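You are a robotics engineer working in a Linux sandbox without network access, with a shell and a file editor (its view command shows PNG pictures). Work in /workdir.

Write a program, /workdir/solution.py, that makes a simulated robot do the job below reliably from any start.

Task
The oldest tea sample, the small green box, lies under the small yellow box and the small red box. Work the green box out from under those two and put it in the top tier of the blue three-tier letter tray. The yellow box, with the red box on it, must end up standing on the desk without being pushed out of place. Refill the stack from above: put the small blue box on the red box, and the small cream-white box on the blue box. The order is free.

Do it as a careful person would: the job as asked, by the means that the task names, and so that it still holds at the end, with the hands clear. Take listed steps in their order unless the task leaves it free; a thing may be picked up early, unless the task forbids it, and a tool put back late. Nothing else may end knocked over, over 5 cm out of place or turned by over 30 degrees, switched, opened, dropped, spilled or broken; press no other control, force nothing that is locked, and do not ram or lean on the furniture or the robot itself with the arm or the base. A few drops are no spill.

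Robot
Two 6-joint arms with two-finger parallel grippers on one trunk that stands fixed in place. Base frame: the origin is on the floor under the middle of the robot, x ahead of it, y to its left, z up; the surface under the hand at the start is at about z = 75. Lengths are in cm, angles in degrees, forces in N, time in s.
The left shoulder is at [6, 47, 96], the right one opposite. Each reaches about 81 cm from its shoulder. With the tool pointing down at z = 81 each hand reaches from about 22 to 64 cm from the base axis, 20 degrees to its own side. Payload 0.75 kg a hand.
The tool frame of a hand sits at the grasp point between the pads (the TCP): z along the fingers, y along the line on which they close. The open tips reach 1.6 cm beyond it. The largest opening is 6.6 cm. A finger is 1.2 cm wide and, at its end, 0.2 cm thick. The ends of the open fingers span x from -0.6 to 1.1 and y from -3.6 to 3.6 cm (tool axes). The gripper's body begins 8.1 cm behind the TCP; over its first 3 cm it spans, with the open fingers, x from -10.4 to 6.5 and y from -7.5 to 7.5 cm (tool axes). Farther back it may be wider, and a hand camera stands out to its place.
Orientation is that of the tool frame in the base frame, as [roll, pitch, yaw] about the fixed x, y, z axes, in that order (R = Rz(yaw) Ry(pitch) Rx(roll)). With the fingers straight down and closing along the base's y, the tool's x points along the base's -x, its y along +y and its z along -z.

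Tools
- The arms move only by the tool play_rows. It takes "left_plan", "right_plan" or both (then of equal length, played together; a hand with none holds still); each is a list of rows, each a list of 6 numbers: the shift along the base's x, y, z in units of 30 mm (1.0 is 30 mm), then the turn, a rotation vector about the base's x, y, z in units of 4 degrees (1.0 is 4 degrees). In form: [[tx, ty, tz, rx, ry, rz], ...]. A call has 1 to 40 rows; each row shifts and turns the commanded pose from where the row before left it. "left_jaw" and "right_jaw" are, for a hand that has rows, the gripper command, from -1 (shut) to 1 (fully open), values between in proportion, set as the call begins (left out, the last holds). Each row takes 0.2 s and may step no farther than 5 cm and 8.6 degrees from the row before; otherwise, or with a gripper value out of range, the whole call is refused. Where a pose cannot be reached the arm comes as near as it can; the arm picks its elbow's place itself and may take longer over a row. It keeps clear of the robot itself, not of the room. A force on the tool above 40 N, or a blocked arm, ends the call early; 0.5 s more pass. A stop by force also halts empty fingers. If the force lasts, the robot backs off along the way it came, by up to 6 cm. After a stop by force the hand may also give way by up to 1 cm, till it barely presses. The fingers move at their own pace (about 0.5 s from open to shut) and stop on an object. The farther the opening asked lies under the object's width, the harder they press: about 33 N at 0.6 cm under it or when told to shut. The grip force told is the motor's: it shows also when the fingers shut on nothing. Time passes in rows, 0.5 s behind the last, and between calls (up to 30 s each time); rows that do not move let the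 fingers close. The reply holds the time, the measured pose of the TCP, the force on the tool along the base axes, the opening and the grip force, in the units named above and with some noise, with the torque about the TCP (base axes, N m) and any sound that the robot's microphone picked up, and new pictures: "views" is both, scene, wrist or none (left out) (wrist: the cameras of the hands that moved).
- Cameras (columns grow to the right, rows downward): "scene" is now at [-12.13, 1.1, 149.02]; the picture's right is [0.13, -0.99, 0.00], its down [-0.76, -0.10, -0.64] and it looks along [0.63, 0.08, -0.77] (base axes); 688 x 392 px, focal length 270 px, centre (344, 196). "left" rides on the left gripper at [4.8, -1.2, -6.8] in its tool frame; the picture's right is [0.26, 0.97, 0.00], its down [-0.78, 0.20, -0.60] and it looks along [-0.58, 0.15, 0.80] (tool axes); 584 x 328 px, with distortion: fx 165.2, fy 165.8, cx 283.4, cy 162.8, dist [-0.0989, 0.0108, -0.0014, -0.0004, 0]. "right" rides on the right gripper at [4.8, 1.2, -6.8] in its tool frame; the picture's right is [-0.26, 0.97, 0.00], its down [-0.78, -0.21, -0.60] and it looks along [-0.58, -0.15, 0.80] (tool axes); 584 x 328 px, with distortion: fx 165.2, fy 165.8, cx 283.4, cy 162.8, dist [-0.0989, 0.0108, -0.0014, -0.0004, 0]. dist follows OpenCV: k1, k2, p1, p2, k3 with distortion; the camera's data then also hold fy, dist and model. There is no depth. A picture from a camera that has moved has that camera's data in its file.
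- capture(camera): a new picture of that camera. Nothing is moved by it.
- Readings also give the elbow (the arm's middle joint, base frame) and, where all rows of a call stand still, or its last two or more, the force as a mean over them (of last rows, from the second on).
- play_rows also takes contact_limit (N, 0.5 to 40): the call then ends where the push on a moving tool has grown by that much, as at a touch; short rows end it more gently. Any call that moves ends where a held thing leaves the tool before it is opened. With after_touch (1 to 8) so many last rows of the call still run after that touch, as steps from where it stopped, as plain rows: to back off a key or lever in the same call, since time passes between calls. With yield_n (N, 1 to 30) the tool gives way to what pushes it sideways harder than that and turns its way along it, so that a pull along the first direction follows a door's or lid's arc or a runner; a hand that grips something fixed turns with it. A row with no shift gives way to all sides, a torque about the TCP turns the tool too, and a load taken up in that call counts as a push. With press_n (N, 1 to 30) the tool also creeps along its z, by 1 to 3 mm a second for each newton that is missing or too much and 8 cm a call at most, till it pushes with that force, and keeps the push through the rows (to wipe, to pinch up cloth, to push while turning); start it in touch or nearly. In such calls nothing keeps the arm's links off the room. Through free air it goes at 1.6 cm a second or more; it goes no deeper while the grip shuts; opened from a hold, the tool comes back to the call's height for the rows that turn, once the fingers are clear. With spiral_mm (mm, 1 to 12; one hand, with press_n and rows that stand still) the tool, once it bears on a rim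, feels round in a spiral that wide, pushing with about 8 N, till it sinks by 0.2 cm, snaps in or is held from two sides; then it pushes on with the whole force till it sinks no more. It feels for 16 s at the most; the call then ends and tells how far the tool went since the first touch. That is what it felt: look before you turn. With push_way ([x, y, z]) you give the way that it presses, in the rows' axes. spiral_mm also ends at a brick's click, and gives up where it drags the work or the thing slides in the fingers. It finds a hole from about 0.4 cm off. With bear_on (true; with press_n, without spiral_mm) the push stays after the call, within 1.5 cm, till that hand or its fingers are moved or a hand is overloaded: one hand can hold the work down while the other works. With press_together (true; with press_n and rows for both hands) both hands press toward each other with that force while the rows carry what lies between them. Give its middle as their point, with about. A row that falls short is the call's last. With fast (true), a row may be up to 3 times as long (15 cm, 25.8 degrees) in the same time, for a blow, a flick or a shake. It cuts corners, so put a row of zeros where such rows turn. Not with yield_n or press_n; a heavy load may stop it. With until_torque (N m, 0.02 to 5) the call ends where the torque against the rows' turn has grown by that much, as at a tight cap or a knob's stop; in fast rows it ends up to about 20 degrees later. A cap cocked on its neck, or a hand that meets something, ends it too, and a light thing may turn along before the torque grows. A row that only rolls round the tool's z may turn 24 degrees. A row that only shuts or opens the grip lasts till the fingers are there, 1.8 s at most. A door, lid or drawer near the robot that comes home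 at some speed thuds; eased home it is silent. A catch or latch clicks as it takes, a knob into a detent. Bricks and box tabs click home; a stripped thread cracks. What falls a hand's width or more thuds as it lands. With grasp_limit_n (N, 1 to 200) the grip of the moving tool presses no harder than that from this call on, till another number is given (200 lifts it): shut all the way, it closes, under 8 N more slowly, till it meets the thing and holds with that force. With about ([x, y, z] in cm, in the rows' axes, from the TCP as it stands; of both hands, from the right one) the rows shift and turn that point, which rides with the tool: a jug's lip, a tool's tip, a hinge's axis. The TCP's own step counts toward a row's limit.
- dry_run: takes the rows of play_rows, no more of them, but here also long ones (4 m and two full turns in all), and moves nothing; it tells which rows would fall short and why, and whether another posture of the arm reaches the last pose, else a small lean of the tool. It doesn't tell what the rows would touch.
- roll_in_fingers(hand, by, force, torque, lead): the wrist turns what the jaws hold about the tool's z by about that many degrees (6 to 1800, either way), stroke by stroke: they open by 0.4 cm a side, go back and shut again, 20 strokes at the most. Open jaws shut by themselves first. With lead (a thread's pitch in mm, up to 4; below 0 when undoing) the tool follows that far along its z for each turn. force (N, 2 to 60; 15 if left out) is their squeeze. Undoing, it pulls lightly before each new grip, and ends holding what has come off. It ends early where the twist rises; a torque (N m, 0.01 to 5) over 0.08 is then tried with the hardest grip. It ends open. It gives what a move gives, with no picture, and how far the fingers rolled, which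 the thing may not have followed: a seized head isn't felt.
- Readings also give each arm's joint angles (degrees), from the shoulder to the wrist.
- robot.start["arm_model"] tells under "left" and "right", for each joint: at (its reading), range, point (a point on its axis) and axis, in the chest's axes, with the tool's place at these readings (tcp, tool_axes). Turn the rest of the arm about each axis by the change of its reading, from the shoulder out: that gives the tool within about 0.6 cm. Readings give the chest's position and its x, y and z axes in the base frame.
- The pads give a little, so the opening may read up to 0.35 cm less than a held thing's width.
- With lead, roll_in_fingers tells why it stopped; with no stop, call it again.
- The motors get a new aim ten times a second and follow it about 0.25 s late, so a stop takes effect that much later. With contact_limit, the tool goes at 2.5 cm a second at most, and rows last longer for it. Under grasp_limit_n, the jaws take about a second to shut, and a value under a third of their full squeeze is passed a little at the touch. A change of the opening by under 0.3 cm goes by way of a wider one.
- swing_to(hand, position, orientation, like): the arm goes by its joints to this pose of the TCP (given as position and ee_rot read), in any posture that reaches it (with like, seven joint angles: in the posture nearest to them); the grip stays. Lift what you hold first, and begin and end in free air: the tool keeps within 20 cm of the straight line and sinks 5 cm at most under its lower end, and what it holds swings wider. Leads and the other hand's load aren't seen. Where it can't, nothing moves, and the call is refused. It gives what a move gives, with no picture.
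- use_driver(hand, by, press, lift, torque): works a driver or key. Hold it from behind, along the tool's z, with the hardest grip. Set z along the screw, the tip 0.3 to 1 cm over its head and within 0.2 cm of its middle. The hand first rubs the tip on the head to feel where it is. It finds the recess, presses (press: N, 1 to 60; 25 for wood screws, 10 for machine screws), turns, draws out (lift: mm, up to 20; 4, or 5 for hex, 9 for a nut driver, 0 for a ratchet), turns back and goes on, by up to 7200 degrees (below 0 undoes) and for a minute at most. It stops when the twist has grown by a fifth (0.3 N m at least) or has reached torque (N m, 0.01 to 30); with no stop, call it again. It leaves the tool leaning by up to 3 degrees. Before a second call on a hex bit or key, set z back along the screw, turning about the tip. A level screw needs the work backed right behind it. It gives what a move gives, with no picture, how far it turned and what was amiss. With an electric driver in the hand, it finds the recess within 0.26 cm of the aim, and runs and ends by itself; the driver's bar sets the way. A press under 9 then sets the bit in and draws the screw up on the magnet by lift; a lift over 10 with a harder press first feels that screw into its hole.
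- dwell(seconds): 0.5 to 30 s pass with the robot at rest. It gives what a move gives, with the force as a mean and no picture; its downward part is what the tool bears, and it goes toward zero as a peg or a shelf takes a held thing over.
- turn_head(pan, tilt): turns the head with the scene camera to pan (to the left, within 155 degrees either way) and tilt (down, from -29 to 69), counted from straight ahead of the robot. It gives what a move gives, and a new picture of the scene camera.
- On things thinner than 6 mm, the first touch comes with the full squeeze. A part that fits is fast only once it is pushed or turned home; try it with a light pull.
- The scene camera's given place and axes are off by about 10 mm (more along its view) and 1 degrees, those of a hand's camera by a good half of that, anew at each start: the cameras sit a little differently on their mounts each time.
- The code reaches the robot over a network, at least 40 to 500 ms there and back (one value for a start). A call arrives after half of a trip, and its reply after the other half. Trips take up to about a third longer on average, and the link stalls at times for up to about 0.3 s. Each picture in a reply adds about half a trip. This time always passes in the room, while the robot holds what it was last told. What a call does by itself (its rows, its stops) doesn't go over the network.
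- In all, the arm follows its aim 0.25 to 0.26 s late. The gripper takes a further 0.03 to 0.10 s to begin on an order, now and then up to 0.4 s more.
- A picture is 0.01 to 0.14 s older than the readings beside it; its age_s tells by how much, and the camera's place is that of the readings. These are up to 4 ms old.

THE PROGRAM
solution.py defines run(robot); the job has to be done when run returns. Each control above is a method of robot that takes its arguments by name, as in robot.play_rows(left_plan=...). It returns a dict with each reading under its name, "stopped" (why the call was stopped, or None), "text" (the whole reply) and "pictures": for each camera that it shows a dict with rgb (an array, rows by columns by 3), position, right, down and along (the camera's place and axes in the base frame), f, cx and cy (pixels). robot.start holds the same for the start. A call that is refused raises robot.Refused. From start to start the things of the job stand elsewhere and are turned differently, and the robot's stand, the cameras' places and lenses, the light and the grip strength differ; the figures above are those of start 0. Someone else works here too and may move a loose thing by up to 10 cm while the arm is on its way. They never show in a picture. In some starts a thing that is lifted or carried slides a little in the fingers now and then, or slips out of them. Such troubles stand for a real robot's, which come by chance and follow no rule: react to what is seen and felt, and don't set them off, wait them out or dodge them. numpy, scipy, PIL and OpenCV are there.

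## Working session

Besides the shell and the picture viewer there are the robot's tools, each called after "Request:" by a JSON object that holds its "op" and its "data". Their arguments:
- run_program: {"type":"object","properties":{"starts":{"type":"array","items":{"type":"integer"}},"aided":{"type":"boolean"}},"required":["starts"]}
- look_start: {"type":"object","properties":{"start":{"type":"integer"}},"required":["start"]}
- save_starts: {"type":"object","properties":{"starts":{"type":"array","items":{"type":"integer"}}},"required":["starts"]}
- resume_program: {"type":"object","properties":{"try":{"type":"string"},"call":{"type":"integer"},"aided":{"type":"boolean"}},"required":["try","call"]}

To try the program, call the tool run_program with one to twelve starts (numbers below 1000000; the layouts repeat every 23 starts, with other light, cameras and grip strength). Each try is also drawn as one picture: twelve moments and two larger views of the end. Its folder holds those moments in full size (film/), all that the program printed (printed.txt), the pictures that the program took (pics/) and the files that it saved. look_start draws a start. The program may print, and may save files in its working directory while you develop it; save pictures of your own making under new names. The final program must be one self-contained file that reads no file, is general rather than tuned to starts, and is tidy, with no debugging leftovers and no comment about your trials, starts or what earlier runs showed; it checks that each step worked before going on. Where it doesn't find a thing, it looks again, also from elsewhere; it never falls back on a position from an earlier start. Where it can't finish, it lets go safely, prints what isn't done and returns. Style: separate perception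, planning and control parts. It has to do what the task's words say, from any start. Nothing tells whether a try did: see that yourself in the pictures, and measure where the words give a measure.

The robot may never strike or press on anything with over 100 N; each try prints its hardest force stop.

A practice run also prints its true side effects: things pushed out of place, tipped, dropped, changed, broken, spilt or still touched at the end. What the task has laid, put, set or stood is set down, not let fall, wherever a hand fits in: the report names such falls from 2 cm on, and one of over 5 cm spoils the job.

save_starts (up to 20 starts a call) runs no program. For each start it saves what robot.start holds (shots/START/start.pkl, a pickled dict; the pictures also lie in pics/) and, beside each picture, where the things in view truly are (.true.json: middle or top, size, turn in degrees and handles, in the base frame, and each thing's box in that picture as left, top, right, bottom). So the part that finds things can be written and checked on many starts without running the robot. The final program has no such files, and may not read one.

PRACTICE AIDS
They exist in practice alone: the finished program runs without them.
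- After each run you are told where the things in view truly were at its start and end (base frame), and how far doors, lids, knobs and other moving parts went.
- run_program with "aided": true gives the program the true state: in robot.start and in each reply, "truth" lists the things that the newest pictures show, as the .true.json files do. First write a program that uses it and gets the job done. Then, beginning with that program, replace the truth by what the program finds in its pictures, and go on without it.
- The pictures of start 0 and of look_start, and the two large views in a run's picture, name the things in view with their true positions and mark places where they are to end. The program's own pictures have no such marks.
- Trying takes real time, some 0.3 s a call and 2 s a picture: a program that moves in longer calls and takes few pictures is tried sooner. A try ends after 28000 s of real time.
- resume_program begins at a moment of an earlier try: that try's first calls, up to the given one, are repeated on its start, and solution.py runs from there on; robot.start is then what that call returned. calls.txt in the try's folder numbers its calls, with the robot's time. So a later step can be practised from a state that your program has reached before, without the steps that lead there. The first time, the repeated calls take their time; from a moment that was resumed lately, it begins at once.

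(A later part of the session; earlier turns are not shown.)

View /workdir/runs/026_start106/film.png

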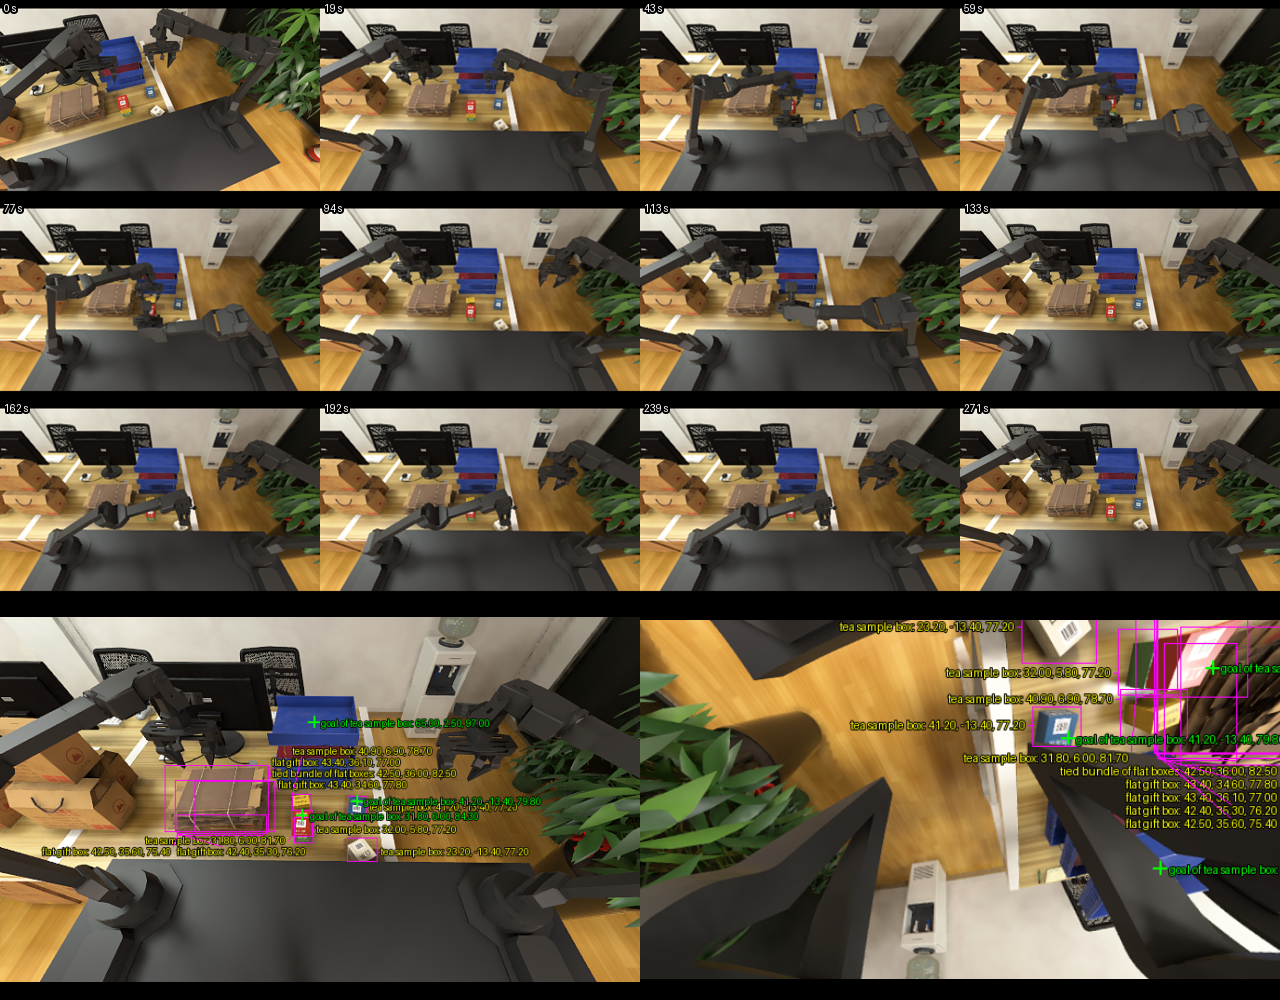

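```bash
cd /workdir && ls && wc -l src/*.py && cp -r src src_v8 && cat src/a_geometry.py
```

```text
K.npy
K2.npy
build.sh
colours.py
dev_fault.py
dev_tail.py
devhead.py
ed.py
fault.sh
feas.py
fing.py
fing0.py
fing1.py
fric.py
fric2.py
fric3.py
geo0.py
lib.py
meanf.py
ov.py
pics
pl.py
pool.pkl
runs
shape.py
sheet.py
shots
show.py
shows.py
solution.py
src
src_v1
src_v2
src_v3
src_v4
src_v5
src_v6
src_v7
start0
t_all.py
t_calls.py
t_cand.py
t_cap.py
t_cover.py
t_dbg.py
t_find.py
t_flip.py
t_gap.py
t_gap2.py
t_gate.py
t_gmap.py
t_lead.py
t_load.py
t_load2.py
t_map.py
t_nudge.py
t_obs.py
t_path.py
t_pl.py
t_plan.py
t_pool.py
t_pool2.py
t_re.py
t_re2.py
t_route.py
t_sep.py
t_seq.py
t_shove.py
t_slides.py
t_strain.py
t_swung.py
t_tmp.py
t_v2.py
t_vant.py
t_way.py
t_way2.py
t_wrist.py
tr.py
truecam.py
truthw.py
view
vis0.py
  267 src/a_geometry.py
  596 src/b_perception.py
  321 src/c_planning.py
  218 src/d_control.py
  503 src/e_task.py
 1905 total
"""Works the green tea box out from under its stack, files it in the letter tray, refills the stack.

The left hand holds the yellow box, with the red one on it, just clear of the green box while the
right hand slides that out, and then sets the two down where they stood. Every grip and set-down is
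lined up with the hand's own camera. Lengths are in cm, angles in degrees, poses are 4 x 4 matrices.
"""
import copy
import itertools
from dataclasses import dataclass
from functools import partial

import cv2
import numpy as np
from scipy.spatial.transform import Rotation

# ======================================================================================
# Geometry
# ======================================================================================

DESK = 75.0
BOX = np.array([3.75, 3.0, 2.25])      # half sizes of a tea box: length, width, height
TIER = np.array([12.0, 15.0, 2.5])     # half sizes of a tier of the tray
TIER_PITCH = 10.8
TOP_FLOOR = 2 * TIER_PITCH + 0.4       # heights of the top tier's floor and rim over the desk
TOP_RIM = 2 * TIER_PITCH + 2 * TIER[2]
OPEN = 6.6
HANDS = ("left", "right")
UP = np.array([0.0, 0.0, 1.0])

# Sections of a finger in the tool frame: z, x from, x to, inner and outer y beyond half the opening.
FINGER = np.array([[-7.5, -1.7, 2.1, 0.55, 2.55], [-5.6, -1.7, 2.1, 0.55, 2.55],
                   [-5.2, -2.6, 3.1, 0.55, 2.55], [-4.0, -2.5, 3.0, 0.45, 2.4],
                   [-2.0, -1.6, 2.0, 0.3, 1.8], [0.0, -0.9, 1.3, 0.1, 0.9],
                   [1.6, -0.4, 0.9, 0.0, 0.25]])
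TIP = 1.6
PINCH = 0.8 * UP        # the middle of where the pads bear on a box


def unit(vectors):
    return vectors / np.linalg.norm(vectors, axis=-1, keepdims=True)


def rot(vector):
    return Rotation.from_rotvec(vector, degrees=True).as_matrix()


def rotvec(matrix):
    return Rotation.from_matrix(matrix).as_rotvec(degrees=True)


def frame(position=(0, 0, 0), rotation=np.eye(3)):
    pose = np.eye(4)
    pose[:3, :3], pose[:3, 3] = rotation, position
    return pose


def level(position, yaw):
    return frame(position, rot([0, 0, yaw]))


def inverse(pose):
    return frame(-pose[:3, :3].T @ pose[:3, 3], pose[:3, :3].T)


def apply(pose, points):
    return points @ pose[:3, :3].T + pose[:3, 3]


def twist(step, pivot):
    """The motion that turns by step[3:] about the pivot and then shifts by step[:3]."""
    turn = rot(step[3:])
    return frame(pivot + step[:3] - turn @ pivot, turn)


def difference(start, end):
    """The shift and the rotation vector that lead from one pose to another."""
    return np.r_[end[:3, 3] - start[:3, 3], rotvec(end[:3, :3] @ start[:3, :3].T)]


def stepped(pose, step):
    return twist(np.asarray(step, float), pose[:3, 3]) @ pose


def shifted(pose, shift):
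    return frame(pose[:3, 3] + shift, pose[:3, :3])


def between(start, end, pace):
    """Evenly spaced poses that lead from start to end, at most pace cm or twice as many degrees apart."""
    step = difference(start, end)
    count = max(1, int(np.ceil(max(np.linalg.norm(step[:3]), np.linalg.norm(step[3:]) / 2) / pace)))
    return [stepped(start, step * (index + 1) / count) for index in range(count)]


def offset(pose, back, side, up):
    """The pose shifted backwards, to the left and up, as seen along its own heading."""
    return shifted(pose, rot([0, 0, heading(pose)]) @ (-back, side, up))


def heading(pose):
    """The direction in plan that lies square to the pose's y axis: a box's or a hand's yaw."""
    return np.degrees(np.arctan2(-pose[0, 1], pose[1, 1]))


def wrap(angle, period=360):
    return (angle + period / 2) % period - period / 2


def ramp(value, zero, one):
    return np.clip((value - zero) / (one - zero), 0, 1)


def shell(half, spacing=1.6):
    """Points on the surface of a cuboid."""
    axes = [np.linspace(-h, h, int(np.ceil(2 * h / spacing)) + 1) for h in half]
    points = np.stack(np.meshgrid(*axes), -1).reshape(-1, 3)
    return points[np.isclose(np.abs(points), half).any(1)]


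def cuboid_edges(half):
    """For each edge of a cuboid: on which side of the middle it lies, its direction, points on it."""
    for axis, side, other_side in itertools.product(range(3), (-1, 1), (-1, 1)):
        signs, along, end = np.roll([0, side, other_side], axis), np.eye(3)[axis], half[axis] - 0.4
        yield signs, along, signs * half + np.linspace(-end, end, int(np.ceil(4 * end ** 0.7)))[:, None] * along


BOX_POINTS = shell(BOX)
# A tier's edges, as points and directions; on its open side the upper edge is that of its floor.
TIER_EDGES = np.array([(point - (tuple(signs) == (0, 1, 1)) * (TOP_RIM - TOP_FLOOR) * UP, along)
                       for signs, along, points in cuboid_edges(TIER) for point in points])


class Thing:
    """A rigid thing made of cuboids, each given by its middle and its half sizes."""
    period = 180        # the turn in plan after which it looks the same

    def __init__(self, colour, pose, parts, doubt=(0.0, 0.0)):
        self.colour, self.pose = colour, pose
        self.parts = [(np.array(middle, float), np.array(half, float)) for middle, half in parts]
        self.doubt = doubt      # how well its place and its yaw are known

    @property
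    def place(self):
        return self.pose[:3, 3]

    @property
    def foot(self):
        middle, half = self.parts[0]
        return self.place + (middle[2] - half[2]) * UP

    @property
    def top(self):
        """The height of the face on which something else could stand."""
        return self.foot[2] + 2 * self.parts[0][1][2]

    def at(self, pose):
        return type(self)(self.colour, pose, self.parts, self.doubt)

    def moved(self, motion):
        return self.at(motion @ self.pose)

    def corners(self):
        signs = np.array(list(itertools.product((-1, 1), repeat=3)))
        return apply(self.pose, np.vstack([middle + signs * half for middle, half in self.parts]))

    def distance(self, points):
        """Signed distance of the points from its surface."""
        local = apply(inverse(self.pose), points)
        beyond = [np.abs(local - middle) - half for middle, half in self.parts]
        return np.min([np.linalg.norm(np.maximum(b, 0), axis=-1) + np.minimum(b.max(-1), 0)
                       for b in beyond], axis=0)

    def hides(self, eye, points):
        """Which of the points it hides from the eye."""
        back = inverse(self.pose)
        start = apply(back, eye)
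        rays = apply(back, points) - start + 1e-9
        hidden = np.zeros(len(points), bool)
        for middle, half in self.parts:
            low, high = (middle - half + 0.08 - start) / rays, (middle + half - 0.08 - start) / rays
            enter, leave = np.minimum(low, high).max(1), np.maximum(low, high).min(1)
            hidden |= (enter < leave) & (enter > 0) & (enter < 1)
        return hidden

    def edges(self, eye):
        """Points on the edges that face the eye, each with its edge's direction and, where the
        edge is part of the outline, the direction that leads out of the outline. That one fades
        as the face beside the edge is seen more and more aslant, for then its colour is lost."""
        found = []
        for middle, half in self.parts:
            seen_from = apply(inverse(self.pose), eye) - middle
            for signs, along, points in cuboid_edges(half):
                facing = (signs * seen_from - half) / np.linalg.norm(seen_from)
                faces = np.count_nonzero(facing > 0)
                if faces:
                    outward = unit(np.cross(along, signs * half - seen_from))
                    outward *= (faces == 1) * np.sign(outward @ signs) * ramp(facing.max(), 0.08, 0.28)
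                    found += [(middle + point, along, outward) for point in points]
        points, along, outward = np.reshape(found, (-1, 3, 3)).transpose(1, 0, 2)
        turn = self.pose[:3, :3].T
        return apply(self.pose, points), along @ turn, outward @ turn


def tier_parts(height):
    """The floor and the three walls of a tier of the tray; it is open towards its own y."""
    parts = []
    for axis, side in ((2, -1), (0, -1), (0, 1), (1, -1)):
        middle, half = (height + TIER[2]) * UP, TIER.copy()
        middle[axis] += side * (TIER[axis] - 0.2)
        half[axis] = 0.2
        parts.append((middle, half))
    return parts


class Tray(Thing):
    """The letter tray: to a hand it is a block with a rim, to a camera three tiers."""
    period = 360

    def edges(self, eye):
        eye, found = apply(inverse(self.pose), eye), []
        for height in TIER_PITCH * np.arange(3):
            points, along = TIER_EDGES[:, 0] + (height + TIER[2]) * UP, TIER_EDGES[:, 1]
            across = unit(np.cross(along, points - eye))
            tier = Thing(self.colour, np.eye(4), tier_parts(height))
            sides = [tier.hides(eye, eye + 9 * (points + 0.7 * side * across - eye)) for side in (-1, 1)]
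            found.append((points, along, across * np.subtract(*sides, dtype=float)[:, None]))
        points, along, outward = (np.concatenate(column) for column in zip(*found))
        turn = self.pose[:3, :3].T
        return apply(self.pose, points), along @ turn, outward @ turn


def letter_tray(pose, doubt=(1.5, 3.0)):
    block = (TOP_FLOOR / 2 * UP, (*TIER[:2], TOP_FLOOR / 2))
    return Tray("tray", pose, [block] + tier_parts(2 * TIER_PITCH)[1:], doubt)


def tea_box(colour, pose, doubt=(1.0, 5.0)):
    return Thing(colour, pose, [((0, 0, 0), BOX)], doubt)


def tipped(pitch):
    """The pose of a box that is tipped over one end, relative to the pose in which it lies flat."""
    return twist(np.r_[0, 0, 0, 0, pitch, 0], BOX * (np.sign(pitch), 0, -1))


def cuboid(pose, half):
    return Thing("dark", pose, [((0, 0, 0), half)])


DESKTOP = cuboid(frame((50, 0, DESK - 5)), (100, 100, 5))
# The plate on which the robot's own arms are mounted.
PLATE = cuboid(frame((-2.5, 0, 80.0)), (20, 48, 3.3))
# The space to the left of the stack where the desk's other things lie, relative to the stack's foot.
CLUTTER = cuboid(frame((14, 34.3, 4.0)), (15.5, 20, 6.2))
# A hand behind its fingers, in the tool frame: rail, motor, the two camera housings, wrist.
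HOUSINGS = [cuboid(frame(middle, rot([0, lean, 0])), half) for middle, half, lean in (
    ((0.25, 0, -8.7), (1.95, 7.5, 1.2), 0), ((-0.65, 0, -11.45), (2.85, 2.5, 1.55), 0),
    ((5.1, 0, -8.0), (0.8, 2.2, 0.8), -36), ((-8.3, 0, -11.3), (2.1, 2.2, 1.3), 25),
    ((0, 0, -17.5), (2.6, 2.6, 4.5), 0))]


def hand_parts(pose, opening):
    """A hand as cuboids, for the other hand to keep clear of and for cameras not to look through."""
    fingers = [cuboid(frame(((x0 + x1) / 2, side * (opening / 2 + y1 / 2), (z + upper[0]) / 2)),
                      ((x1 - x0) / 2, y1 / 2, (upper[0] - z) / 2))
               for (z, x0, x1, _, y1), upper in itertools.pairwise(FINGER[[0, 2, 4, 5, 6]]) for side in (-1, 1)]
    return [part.moved(pose) for part in fingers + HOUSINGS]
```

```bash
cd /workdir && cat src/b_perception.py | head -420
```

```text
# ======================================================================================
# Perception
# ======================================================================================

# Corners of a fingertip's outline as the hand's camera sees it: x, y beyond half the opening, z.
TIP_OUTLINE = np.array([[1.54, 1.29, -1.5], [0.9, 0.0, 1.6], [-0.12, 0.0, 1.6], [-1.1, 0.21, -1.5]])
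# The part of the desk that is searched for things: from, to.
SEARCHED = np.array([[19.0, -30.0], [75.0, 35.0]])


def sample(image, pixels):
    """The image's values at the pixels (an array of at least two dimensions plus u, v)."""
    shape = pixels.shape[:-1] + image.shape[2:]
    if not pixels.size:
        return np.zeros(shape)
    flat = pixels.reshape(len(pixels), -1, 2).astype(np.float32)
    return cv2.remap(image, flat[..., 0], flat[..., 1], cv2.INTER_LINEAR).reshape(shape)


def colour_maps(image):
    """For each colour of the job, how well each pixel fits it (0 to 1)."""
    hue, sat, value = cv2.split(cv2.cvtColor(image / 255, cv2.COLOR_RGB2HSV))

    def band(low, high, soft):
        return ramp(np.abs(wrap(hue - (low + high) / 2)) - (high - low) / 2, soft, -soft)

    wooden = (hue > 30) & (hue < 50) & (sat > 0.35) & (sat < 0.7) & (value > 0.3)
    wood = np.median(sat[wooden]) if wooden.any() else 0.55
    lit = ramp(value, 0.06, 0.12)
    maps = {"red": band(-38, 16, 4) * ramp(sat, 0.14, 0.28) * lit,
            "green": band(60, 165, 5) * ramp(sat, 0.15, 0.28) * lit,
            "yellow": band(35, 60, 3) * ramp(sat, wood + 0.08, wood + 0.2) * lit,
            "blue": band(185, 220, 3) * ramp(sat, 0.12, 0.28) * lit,
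            "tray": band(220, 250, 3) * ramp(sat, 0.22, 0.38) * lit,
            "dark": ramp(value * (1 + 2 * sat * band(15, 65, 5)), 0.6, 0.42)
            * ramp(value * sat, 0.16, 0.1)}
    tinted = np.max([maps["green"], maps["blue"], maps["tray"]], axis=0)
    maps["white"] = ramp(sat, 0.8 * wood, 0.55 * wood) * ramp(value, 0.25, 0.42) * (1 - tinted)
    maps["grey"] = ramp(sat, 0.7 * wood, 0.45 * wood) * ramp(value, 0.15, 0.3)
    maps["shade"] = ramp(value, 0.36, 0.24)
    maps["glare"] = ramp(value, 0.75, 0.85) * ramp(sat, 0.3, 0.2)
    return {name: fit.astype(np.float32) for name, fit in maps.items()}


class Fingertips:
    """The outline of a hand's two fingertips, in the tool frame."""
    colour = "dark"

    def __init__(self, opening, pose=np.eye(4)):
        self.opening, self.pose = opening, pose

    def at(self, pose):
        return Fingertips(self.opening, pose)

    def hides(self, eye, points):
        return np.zeros(len(points), bool)

    def edges(self, eye):
        found = []
        for side, (start, end) in itertools.product((-1, 1), itertools.pairwise(TIP_OUTLINE)):
            start, end, middle = ((point + (0, self.opening / 2, 0)) * (1, side, 1)
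                                  for point in (start, end, np.array([0.3, 0.5, 0.0])))
            along = (end - start) / np.linalg.norm(end - start)
            outward = np.cross(along, start - eye)
            outward *= np.sign(outward @ (start - middle)) / np.linalg.norm(outward)
            found += [(point, along, outward) for point in np.linspace(start, end, 12)[1:-1]]
        return tuple(np.array(found).transpose(1, 0, 2))


class PlateFront(Thing):
    """The front edges of the robot's own plate: a landmark that every camera can see."""

    def edges(self, eye):
        points, along, outward = super().edges(eye)
        front = (points[:, 0] > self.place[0]) & (np.abs(along[:, 1]) > 0.9)
        return points[front], along[front], outward[front]


class View:
    """One picture, with its lens and what is derived from its pixels."""

    def __init__(self, picture):
        self.image = cv2.GaussianBlur(picture["rgb"].astype(np.float32), (0, 0), 0.6)
        self.size = np.array(self.image.shape[1::-1])
        self.focal = np.array([picture["f"], picture.get("fy", picture["f"])])
        self.centre = np.array([picture["cx"], picture["cy"]])
        self.dist = np.array(picture.get("dist", np.zeros(5)), float)
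        axes = np.array([picture["right"], picture["down"], picture["along"]]).T
        self.stated = frame(picture["position"], Rotation.from_matrix(axes).as_matrix())
        self.pure = colour_maps(self.image)
        # Labels, glare and deep shade take a box's colour away, so grey counts by half.
        self.colours = {name: fit if name in ("white", "dark") else np.maximum(fit, self.pure["grey"] / 2)
                        for name, fit in self.pure.items()}
        self.gradient = [cv2.Sobel(self.image, cv2.CV_32F, *order) / 8 for order in ((1, 0), (0, 1))]
        self.free_depth = np.full(self.image.shape[:2], 1e3, np.float32)

    def pixels(self, local):
        """Projects points given in the camera's own frame."""
        depth = np.maximum(local[..., 2], 0.05)
        x, y = (np.clip(local[..., axis] / depth, -4, 4) for axis in (0, 1))
        k1, k2, p1, p2, k3 = self.dist
        r2 = x * x + y * y
        gain = 1 + r2 * (k1 + r2 * (k2 + r2 * k3))
        bent = np.stack([x * gain + 2 * p1 * x * y + p2 * (r2 + 2 * x * x),
                         y * gain + 2 * p2 * x * y + p1 * (r2 + 2 * y * y)], -1)
        return bent * self.focal + self.centre

    def project(self, camera, points):
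        return self.pixels(apply(inverse(camera), points))

    def mask(self, mount, corners):
        """Notes where, and from what depth on, a convex body on the hand blocks the view."""
        local = apply(inverse(mount), corners)
        depth = np.full_like(self.free_depth, 1e3)
        hull = cv2.convexHull(np.round(self.pixels(local)).astype(np.int32))
        cv2.fillConvexPoly(depth, hull, float(local[:, 2].mean()))
        self.free_depth = np.minimum(self.free_depth, cv2.erode(depth, np.ones((7, 7))))

    def mask_hand(self, mount, opening, boxes=()):
        """Notes anew where the fingers, and the boxes in them, block the view."""
        self.free_depth[:] = 1e3
        for side, sections in itertools.product((-1, 1), itertools.pairwise(FINGER)):
            self.mask(mount, np.array([(x, side * (opening / 2 + y), z) for z, *span in sections
                                       for x in span[:2] for y in span[2:]]))
        for box in boxes:
            self.mask(mount, box.corners())

    def shows(self, camera, points, blockers):
        """Which of the points lie in the picture with nothing known in front of them."""
        local = apply(inverse(camera), points)
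        pixels = self.pixels(local)
        shown = (local[:, 2] > 1) & (pixels > 3).all(1) & (pixels < self.size - 4).all(1)
        shown &= sample(self.free_depth, pixels[:, None])[:, 0] > local[:, 2]
        for thing in blockers:
            shown &= ~thing.hides(camera[:3, 3], points)
        return shown

    def extent(self, camera, thing, blockers):
        """How many pixels across the part of the thing would be that such a picture shows."""
        middle, half = thing.parts[0]
        points = apply(thing.pose, middle + shell(half, half.min() / 1.5))
        pixels = self.project(camera, points[self.shows(camera, points, blockers)])
        return np.sqrt(cv2.contourArea(cv2.convexHull(pixels.astype(np.float32)))) if len(pixels) > 2 else 0.0

    def outline(self, camera, things, blockers):
        """How many sample points of the things' common outline such a picture would show."""
        tracker = Tracker(self, Guess(camera, np.zeros(6), camera[:3, 3]), things, STANDING, blockers)
        return np.linalg.norm(tracker.edges(np.zeros(12))[3], axis=1).sum()


@dataclass
class Guess:
    """A pose as expected: how far it may be off (shift, turn), and the point it would turn about."""
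    pose: np.ndarray
    sigma: np.ndarray
    pivot: np.ndarray
    slack: float = 1.0      # how many times wider the sigmas are than is truly expected

    def motion(self, step):
        return twist(step * self.sigma, self.pivot)


STANDING = Guess(np.eye(4), np.zeros(6), np.zeros(3))      # of things whose place is beyond doubt


def spread(shift, turn):
    return np.repeat([shift, turn], 3).astype(float)


def planar(shift, turn):
    return np.array([shift, shift, 0, 0, 0, turn], float)


@dataclass(eq=False)
class Match:
    """Edges of a group of things, paired with edges in a picture."""
    points: np.ndarray      # on the things, as they were expected to lie
    pixels: np.ndarray
    normals: np.ndarray
    weights: np.ndarray
    group: Guess
    state: np.ndarray       # errors of the camera and of the group, in units of their sigmas
    support: float = 0.0    # share of the outline in view that the picture bears out
    seen: float = 0.0       # length of outline borne out, in sample points
    traced: float = 0.0     # share of all edges in view, inner ones too, that lie on edges of the picture
    missing: tuple = ()     # colours of the things that should show but don't
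    doubt: np.ndarray = None

    @property
    def surprise(self):
        return np.linalg.norm(self.state * np.repeat([1, self.group.slack], 6))

    @property
    def good(self):
        """The more a match differs from what was expected, the more outline must bear it out."""
        return self.support > 0.55 and self.seen > 9 and self.surprise < 2.7 + self.support * self.seen / 10

    @property
    def merit(self):
        return self.support ** 2 * self.seen / (1 + (self.surprise / 8) ** 2)

    @property
    def motion(self):
        """What takes the group from where it was believed to where it is seen."""
        return self.group.motion(self.state[6:]) @ self.group.pose


class Tracker:
    """Fits the edges of a rigid group of things to one picture."""

    def __init__(self, view, camera, things, group, blockers=()):
        self.view, self.camera, self.things, self.group = view, camera, things, group
        self.blockers = list(blockers)
        self.random = np.random.default_rng(0)

    def edges(self, state, in_view=True):
        """The camera relative to the unmoved group, and the edge points that it would see."""
        camera = self.camera.motion(state[:6]) @ self.camera.pose
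        back = inverse(self.group.motion(state[6:]))
        camera, blockers = back @ camera, [thing.moved(back) for thing in self.blockers]
        found = [thing.edges(camera[:3, 3]) for thing in self.things]
        colours = np.repeat([thing.colour for thing in self.things], [len(own[0]) for own in found])
        points, along, outward = (np.concatenate(column) for column in zip(*found))
        if in_view:
            keep = self.view.shows(camera, points, self.things + blockers)
        else:
            keep = ~np.any([t.hides(camera[:3, 3], points) for t in self.things + blockers], axis=0)
            local = apply(inverse(camera), points)
            keep &= (local[:, 2] > 1) & (abs(self.view.pixels(local) - self.view.size / 2)
                                         < self.view.size / 2 + 30).all(1)
        for thing in self.things:
            keep &= (colours == thing.colour) | ~thing.hides(camera[:3, 3], points - 0.2 * outward)
        return camera, points[keep], along[keep], outward[keep], colours[keep]

    def project_many(self, states, points):
        eye, group = states[:, :6] * self.camera.sigma, states[:, 6:] * self.group.sigma
        moved = (points - self.group.pivot) @ rot(group[:, 3:]).transpose(0, 2, 1)
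        moved += (self.group.pivot + group[:, :3] - eye[:, :3] - self.camera.pivot)[:, None]
        return self.view.pixels(apply(inverse(self.camera.pose),
                                      moved @ rot(eye[:, 3:]) + self.camera.pivot))

    def search(self, widths=(1.3, 1.0, 0.7, 0.5, 0.35, 0.25), count=700):
        """Cross-entropy search for the state whose outline best encloses the things' colours."""
        mean, cover, best = np.zeros(12), np.eye(12) * 1.5, 0.0
        for width in widths:
            camera, points, _, outward, colours = self.edges(mean, in_view=False)
            outline = np.flatnonzero(outward.any(1))
            if len(outline) < 6:
                return mean, 0.0
            outline = outline[::1 + len(outline) // 70]
            points, outward, colours = points[outline], outward[outline], colours[outline]
            depths = apply(inverse(camera), points)[:, 2]
            reach = max(1.3, width * self.view.focal[0] / np.median(depths))
            offsets = outward * (reach * depths / self.view.focal[0])[:, None]
            known = (self.view.free_depth > depths.min()).astype(np.float32)
            states = self.random.multivariate_normal(mean, cover, count, method="cholesky")
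            scores = -0.004 * (states ** 2).sum(1)
            for colour in sorted(set(colours)):
                own = colours == colour
                blurred = cv2.GaussianBlur(self.view.colours[colour], (0, 0), reach / 2)
                inner, outer = (sample(np.dstack([blurred, known]),
                                       self.project_many(states, points[own] + sign * offsets[own]))
                                for sign in (-1, 1))
                contrast = (inner[..., 0] - outer[..., 0]) * inner[..., 1] * outer[..., 1]
                scores += contrast.sum(1) / len(points)
            elite = np.argsort(-scores)[:count // 16]
            mean, best = states[elite].mean(0), scores[elite[0]]
            cover = 1.3 * np.cov(states[elite].T) + 0.08 * cover
        return mean, best

    def pair(self, state, reach):
        """Pairs each edge point with the likeliest edge across it in the picture."""
        camera, points, along, outward, colours = self.edges(state)
        if len(points) < 8:
            return None
        view = self.view
        pixels = view.project(camera, points)
        tangents = view.project(camera, points + 0.02 * along) - pixels
        lengths = np.linalg.norm(tangents, axis=1)
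        tangents /= lengths[:, None] + 1e-9
        normals = tangents[:, ::-1] * (1, -1)
        flip = ((view.project(camera, points + 0.02 * outward) - pixels) * normals).sum(1) < 0
        normals[flip] *= -1
        offsets = np.arange(-8, 8.01, 0.25)
        line = pixels[:, None] + offsets[:, None] * normals[:, None]
        across = sum(sample(view.gradient[axis], line + side * tangents[:, None]) * normals[:, None, [axis]]
                     for axis in (0, 1) for side in (-1, 0, 1))
        strength = np.linalg.norm(across, axis=-1) / 3
        peaks = (strength >= np.roll(strength, 1, 1)) & (strength >= np.roll(strength, -1, 1))
        outline = outward.any(1)
        inner, outer = np.zeros((2,) + strength.shape)
        for colour in set(colours):
            own = colours == colour
            inner[own], outer[own] = (sample(view.colours[colour], line[own] + side * normals[own, None])
                                      for side in (-2, 2))
        fits = np.where(outline[:, None], (0.15 + 0.85 * inner) * (1 - 0.6 * outer), 0.4)
        merit = peaks * fits * strength / (strength + 12)
        chosen = np.arange(len(points)), (merit * np.exp(-0.5 * (offsets / reach) ** 2)).argmax(1)
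        density = np.minimum(1, lengths / 0.02 / 3)
        match = Match(points, line[chosen], normals, merit[chosen] * density, self.group, state)

        def beside(name, side):
            return sample(view.pure[name], (pixels + 2.5 * side * normals)[:, None])[:, 0] > 0.5

        slack = np.maximum(1.3, 0.12 * view.focal[0] / apply(inverse(camera), points)[:, 2])
        sharp = (np.abs(offsets[chosen[1]]) <= slack) & (strength[chosen] > 5 + 10 * ramp(outer[chosen], 0.5, 0.9))
        good = sharp & (inner[chosen] > 0.3)
        lengths = density * np.linalg.norm(outward, axis=1)
        match.seen = lengths @ good
        match.traced = density @ sharp / density.sum()
        shaded = min(lengths @ (sharp & ~good & beside("shade", -1)), 0.6 * match.seen)
        dazzled = min(lengths @ (~good & beside("glare", -1) & beside("glare", 1)), 0.6 * match.seen)
        match.support = (match.seen + shaded) / max(lengths.sum() - dazzled, 1)
        for colour in sorted(set(colours)):
            own = lengths * (colours == colour)
            if own.sum() > 8 and max(own @ good, own @ beside(colour, -1)) < 0.2 * own.sum():
                match.missing += (colour,)
        return match

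    def track(self, state=None):
        """The group's match in the picture, or None where too little of it is in view."""
        if state is None:
            state, _ = self.search()
        for reach in (4.0, 3.0, 2.2, 1.6, 1.3, 1.2):
            match = self.pair(state, reach)
            if match is None:
                return None
            state = adjust(self.view, self.camera, [match], state, reach / 2.5)[0]
        return self.pair(state, 1.2)


def adjust(view, camera, matches, state, tolerance=0.6):
    """Robust least squares for the camera's error and that of each matched group.

    Returns these errors, in units of their sigmas, and their covariance."""
    def misses(match, state):
        relative = inverse(match.group.motion(state[6:])) @ camera.motion(state[:6]) @ camera.pose
        return ((view.project(relative, match.points) - match.pixels) * match.normals).sum(1)

    state = state.copy()
    for _ in range(4):
        normal, slope = np.eye(len(state)), state.copy()
        for index, match in enumerate(matches):
            own = np.r_[0:6, 6 + 6 * index:12 + 6 * index]
            miss = misses(match, state[own])
            jacobian = np.array([misses(match, state[own] + 1e-4 * step) - miss
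                                 for step in np.eye(12)]).T / 1e-4
            weights = 2 * match.weights / (1 + (miss / (1.5 * tolerance)) ** 2)
            normal[np.ix_(own, own)] += jacobian.T @ (jacobian * weights[:, None])
            slope[own] += jacobian.T @ (weights * miss)
        state -= np.linalg.solve(normal, slope)
    return state, np.linalg.inv(normal)


def fuse(view, camera, matches):
    """Settles all matches of a picture together, and takes out of the dict any that doesn't go with
    the rest. Returns the camera's error and its doubt."""
    state = np.zeros(6 + 6 * len(matches))
    for tolerance in (30, 5, 1.5, 0.6):
        state, cover = adjust(view, camera, matches.values(), state, tolerance)
    errors, sigmas = state[6:].reshape(-1, 6), np.sqrt(np.diag(cover)).reshape(-1, 6)
    strains = np.linalg.norm(errors, axis=1)
    if (strains > 3.5).any():
        del matches[list(matches)[strains.argmax()]]
        return fuse(view, camera, matches)
    for match, own, sigma in zip(matches.values(), errors, sigmas[1:]):
        match.state, match.doubt = np.r_[state[:6], own], sigma * match.group.sigma
    return camera.motion(state[:6]), sigmas[0] * camera.sigma


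def best_match(matches, bias=1.2):
    """The best of the good matches; a later one has to be clearly better than the first."""
    matches = [match for match in matches if match and match.good]
    return max(matches, key=lambda match: match.merit * (bias if match is matches[0] else 1), default=None)


def calibrate(view, mount, opening):
    """The camera's true place on its hand, from where the fingertips show; None if they don't."""
    camera = Guess(mount, spread(0.45, 0.55), mount[:3, 3])
    tracker = Tracker(view, camera, [Fingertips(opening)], STANDING)
    best = max(filter(None, (tracker.track() for _ in range(4))), key=lambda match: match.seen, default=None)
    return camera.motion(best.state[:6]) @ mount if best and best.support > 0.8 else None


def likely_places(view, camera, things, support):
    """Where on the support the picture shows patches of the things' colours, of about their size."""
    height = support.top
    grid = np.stack(np.meshgrid(*(np.arange(*span, 0.5) for span in SEARCHED.T), [height]), -1)[:, :, 0]
    towards = camera[:3, 3] - np.r_[SEARCHED.mean(0), height]
    score = 1.0
    for thing in things:
        eye = thing.place + towards
        points = thing.edges(eye)[0]
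        points = points[~np.any([other.hides(eye, points) for other in things], axis=0)]
        local = apply(inverse(camera), grid + points.mean(0) - things[0].foot)
        fit = sample(view.pure[thing.colour], view.pixels(local)) * (local[..., 2] > 1)
        size = 2 * thing.parts[0][1][:2].min()
        score = score * np.maximum(cv2.GaussianBlur(fit, (0, 0), size / 2)
                                   - 0.7 * cv2.GaussianBlur(fit, (0, 0), size * 1.5), 0)
    score *= support.distance(grid - 0.1 * UP) < 0
    peaks = (score == cv2.dilate(score, np.ones((7, 7)))) & (score > 0.04 ** len(things))
    return grid[peaks][np.argsort(-score[peaks])[:5]]


def locate(view, camera, things, support, blockers):
    """Searches the top of the support for a group of things, and yields a fit for each likely pose."""
    first = things[0]
    foot, sigma = level(first.foot, heading(first.pose)), planar(1 + first.parts[0][1][:2].min() / 4, 15)
    for place in likely_places(view, camera.pose, things, support):
        for yaw in range(0, first.period, 45):
            guess = Guess(level(place, yaw) @ inverse(foot), sigma, place)
            yield Tracker(view, camera, [thing.moved(guess.pose) for thing in things], guess, blockers).track()


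def refit_load(view, mount, boxes):
    """The boxes in a hand, given in the tool frame, as the picture shows them: they may have slid
    down between the pads, or swung about them."""
    camera = Guess(mount, spread(0.03, 0.15), mount[:3, 3])
```

```bash
cd /workdir && tail -n +421 src/b_perception.py
```

```text
    slides = [(drop, 0, np.zeros(12)) for drop in (0, 0.5, 1, 1.5, 2, -1)]
    widest = 75 if len(boxes) == 1 else 15
    swings = [(drop, swing, state) for swing in sorted(range(-widest, widest + 1, 15), key=abs)
              for drop, state in ((0.6, np.zeros(12)), (0.6, None), (1.8, None))]
    best, best_merit = boxes, 0
    for drop, swing, state in slides + swings:
        slide = Guess(twist(np.r_[-drop * boxes[0].pose[:3, 2], 0, swing, 0], PINCH),
                      np.array([0.5, 0.1, 0.5, 1, 6, 1]), PINCH)
        match = Tracker(view, camera, [box.moved(slide.pose) for box in boxes], slide).track(state)
        if not (match and match.good):
            continue
        fitted = [box.moved(match.motion) for box in boxes]
        swung = np.linalg.norm(rotvec(match.motion[:3, :3]))
        merit = match.support * match.traced ** 2 * match.seen ** 0.25 / (1 + swung / 300)
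        if merit > best_merit and fitted[0].distance(TIP * UP) < 1:
            best, best_merit = fitted, merit
            if swung < 5 and match.support > 0.87 and match.traced > 0.78:
                break
    return best


class World:
    """What is known of the things that stand on the desk, by colour."""

    def __init__(self):
        self.fixed = [PLATE]    # what is in the way but isn't looked for
        self.things = {}
        self.groups = []        # colours of the things that stand together, from the bottom up
        self.lost = set()       # colours of the things that weren't seen where they are believed to be

    def __getitem__(self, colour):
        return self.things[colour]

    def add(self, thing, on=None):
        self.things[thing.colour] = thing
        if on:
            self.group_of(on).append(thing.colour)
        else:
            self.groups.append([thing.colour])

    def add_pile(self, colours, pose, doubt):
        """Adds boxes that stand squarely on one another, the lowest at that pose."""
        for tier, colour in enumerate(colours):
            self.add(tea_box(colour, shifted(pose, 2 * BOX[2] * tier * UP), doubt), colours[0] if tier else None)

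    def remove(self, colour):
        self.group_of(colour).remove(colour)
        self.groups = [group for group in self.groups if group]
        return self.things.pop(colour)

    def single_out(self, colour):
        """Lets a box be looked for and followed on its own, apart from its group."""
        self.add(self.remove(colour))

    def having(self, thing):
        """The world as it would be with that thing moved there."""
        world = copy.deepcopy(self)
        world.things[thing.colour] = thing
        return world

    def group_of(self, colour):
        return next(group for group in self.groups if colour in group)

    def above(self, colour):
        """The colours of the boxes that stand on that one, from the bottom up."""
        group = self.group_of(colour)
        return group[group.index(colour) + 1:]

    def under(self, colour):
        """The colour of the thing that bears a box's middle; None for the desk."""
        below = self[colour].foot - 0.2 * UP
        return next((thing.colour for thing in self.placed(colour) if thing.distance(below) < 0), None)

    def landing(self, place):
        """The highest level on which a box that falls from there may come to rest."""
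        return max(thing.top for thing in [DESKTOP] + self.placed()
                   if thing is DESKTOP or thing.top < place[2] and thing.distance(np.r_[place[:2], thing.top]) < 5)

    def could_stand(self, thing):
        """Whether that thing would be borne by something at its place, and not lie within another."""
        others = [DESKTOP] + self.obstacles(thing.colour)
        return (any(other.distance(thing.foot - 0.2 * UP) < 0 for other in others)
                and all(other.distance(thing.place) > 1 for other in self.placed(thing.colour)))

    def regroup(self):
        """Groups the boxes anew by what they are seen to stand on."""
        found = sorted(self.placed(), key=lambda thing: thing.place[2])
        for thing in found:
            base = self.under(thing.colour)
            self.add(self.remove(thing.colour), None if base == "tray" else base)

    def placed(self, *colours):
        """The things whose place is known, but for those named."""
        return [thing for colour, thing in self.things.items() if colour not in self.lost.union(colours)]

    def obstacles(self, *colours):
        """All that a hand must keep clear of, but for the things named."""
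        return self.fixed + [thing for colour, thing in self.things.items() if colour not in colours]

    def visibility(self, view, camera, colour):
        """How well a thing could be made out from there, up to about 7: by its face and its group's outline."""
        blockers, group = [PLATE] + self.placed(), [self[member] for member in self.group_of(colour)]
        return min(50, view.extent(camera, self[colour], blockers), 2 * view.outline(camera, group, blockers)) ** 0.5

    def tracks(self, view, camera, group, blockers, slack):
        """Fits of a group about where it is believed to be, if enough of it should be in view."""
        things = [self[colour] for colour in group]
        guess = Guess(np.eye(4), slack * planar(*things[0].doubt), things[0].place, slack)
        tracker = Tracker(view, camera, things, guess, blockers)
        if len(tracker.edges(np.zeros(12))[1]) >= 12:
            yield tracker.track()
            if slack > 1:
                yield tracker.track(np.zeros(12))

    def turned(self, view, camera, colour, blockers):
        """A clear fit of a box given a quarter turn, if any: from afar, its length passes for its width."""
        box = self[colour]
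        guess = Guess(twist(np.r_[0, 0, 0, 90 * UP], box.place), planar(1.0, 6.0), box.place)
        match = Tracker(view, camera, [box.moved(guess.pose)], guess, blockers).track()
        return match if match and match.support > 0.8 and match.seen > 15 else None

    def seek(self, view, camera, group, blockers):
        """Fits of a group anywhere on the desk, or on top of something that it can have fallen on."""
        things = [self[colour] for colour in group]
        tops = [thing for thing in self.placed(*group) if not self.above(thing.colour)]
        for support in [DESKTOP] + tops:
            if support.top < things[0].foot[2] + 1:
                yield from locate(view, camera, things, support, blockers)

    def fit_singly(self, view, camera, colours, hands):
        """Updates each of these boxes apart from its group, where enough of it shows."""
        for colour in colours:
            if match := best_match(self.tracks(view, camera, [colour], [PLATE, *self.placed(colour), *hands], 1.5)):
                self.things[colour] = self[colour].moved(match.motion)

    def observe(self, view, camera, hands=(), sought=()):
        """Updates the things from one picture. The sought ones may be anywhere.

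        Returns the colours seen, the camera's error and the doubt that is left about it."""
        plate = Tracker(view, camera, [PlateFront("dark", PLATE.pose, PLATE.parts)],
                        Guess(np.eye(4), planar(0.2, 0.2), PLATE.place), [*self.placed(), *hands]).track()
        found = {(): plate} if plate and plate.good else {}
        groups = {tuple(group): [PLATE, *self.placed(*group), *hands] for group in self.groups}
        for group, blockers in groups.items():
            if group[0] not in self.lost and (match := best_match(self.tracks(view, camera, group, blockers, 1))):
                found[group] = match
        # What is seen beyond doubt tells where the camera is, which helps with the rest.
        firm = {group: match for group, match in found.items() if match.support >= 0.8}
        weak = {group: match for group, match in found.items() if group not in firm}
        motion, doubt = fuse(view, camera, firm)
        known = Guess(motion @ camera.pose, np.maximum(doubt, camera.sigma / 3), camera.pivot)
        found = {group: match for group, match in firm.items() if not group}
        for group, blockers in groups.items():
            lost, wanted = group[0] in self.lost, set(group) & set(sought)
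            if lost and not wanted:
                continue
            match = firm.get(group) or best_match([weak.get(group), *self.tracks(view, known, group, blockers, 2.5)])
            if len(group) == 1 and group != ("tray",) and (not match or match.support < 0.9):
                match = best_match([match, self.turned(view, known, group[0], blockers)], bias=1.3)
            in_view = view.shows(known.pose, self[group[-1]].corners(), blockers).all()
            if lost or (wanted and in_view and (not match or match.support < 0.75)):
                fits = [fit for fit in (match, *self.seek(view, known, group, blockers))
                        if fit and self.could_stand(self[group[0]].moved(fit.motion))]
                match = best_match(fits, bias=1.5 if match in fits and not lost else 1)
            if match:
                found[group] = match
        motion, doubt = fuse(view, camera, found)
        for group, match in found.items():
            away = np.linalg.norm(match.group.pivot[:2] - camera.pose[:2, 3]) + camera.pose[2, 3] - DESK
            self.lost -= set(group)
            for colour in group:
                self.things[colour] = self[colour].moved(match.motion)
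                self[colour].doubt = (max(*match.doubt[:2], 0.2 + 0.008 * away),
                                      max(match.doubt[5], 1 + 0.03 * away))
        seen = {colour: match for group, match in found.items() for colour in group if colour not in match.missing}
        return seen, motion, doubt
```

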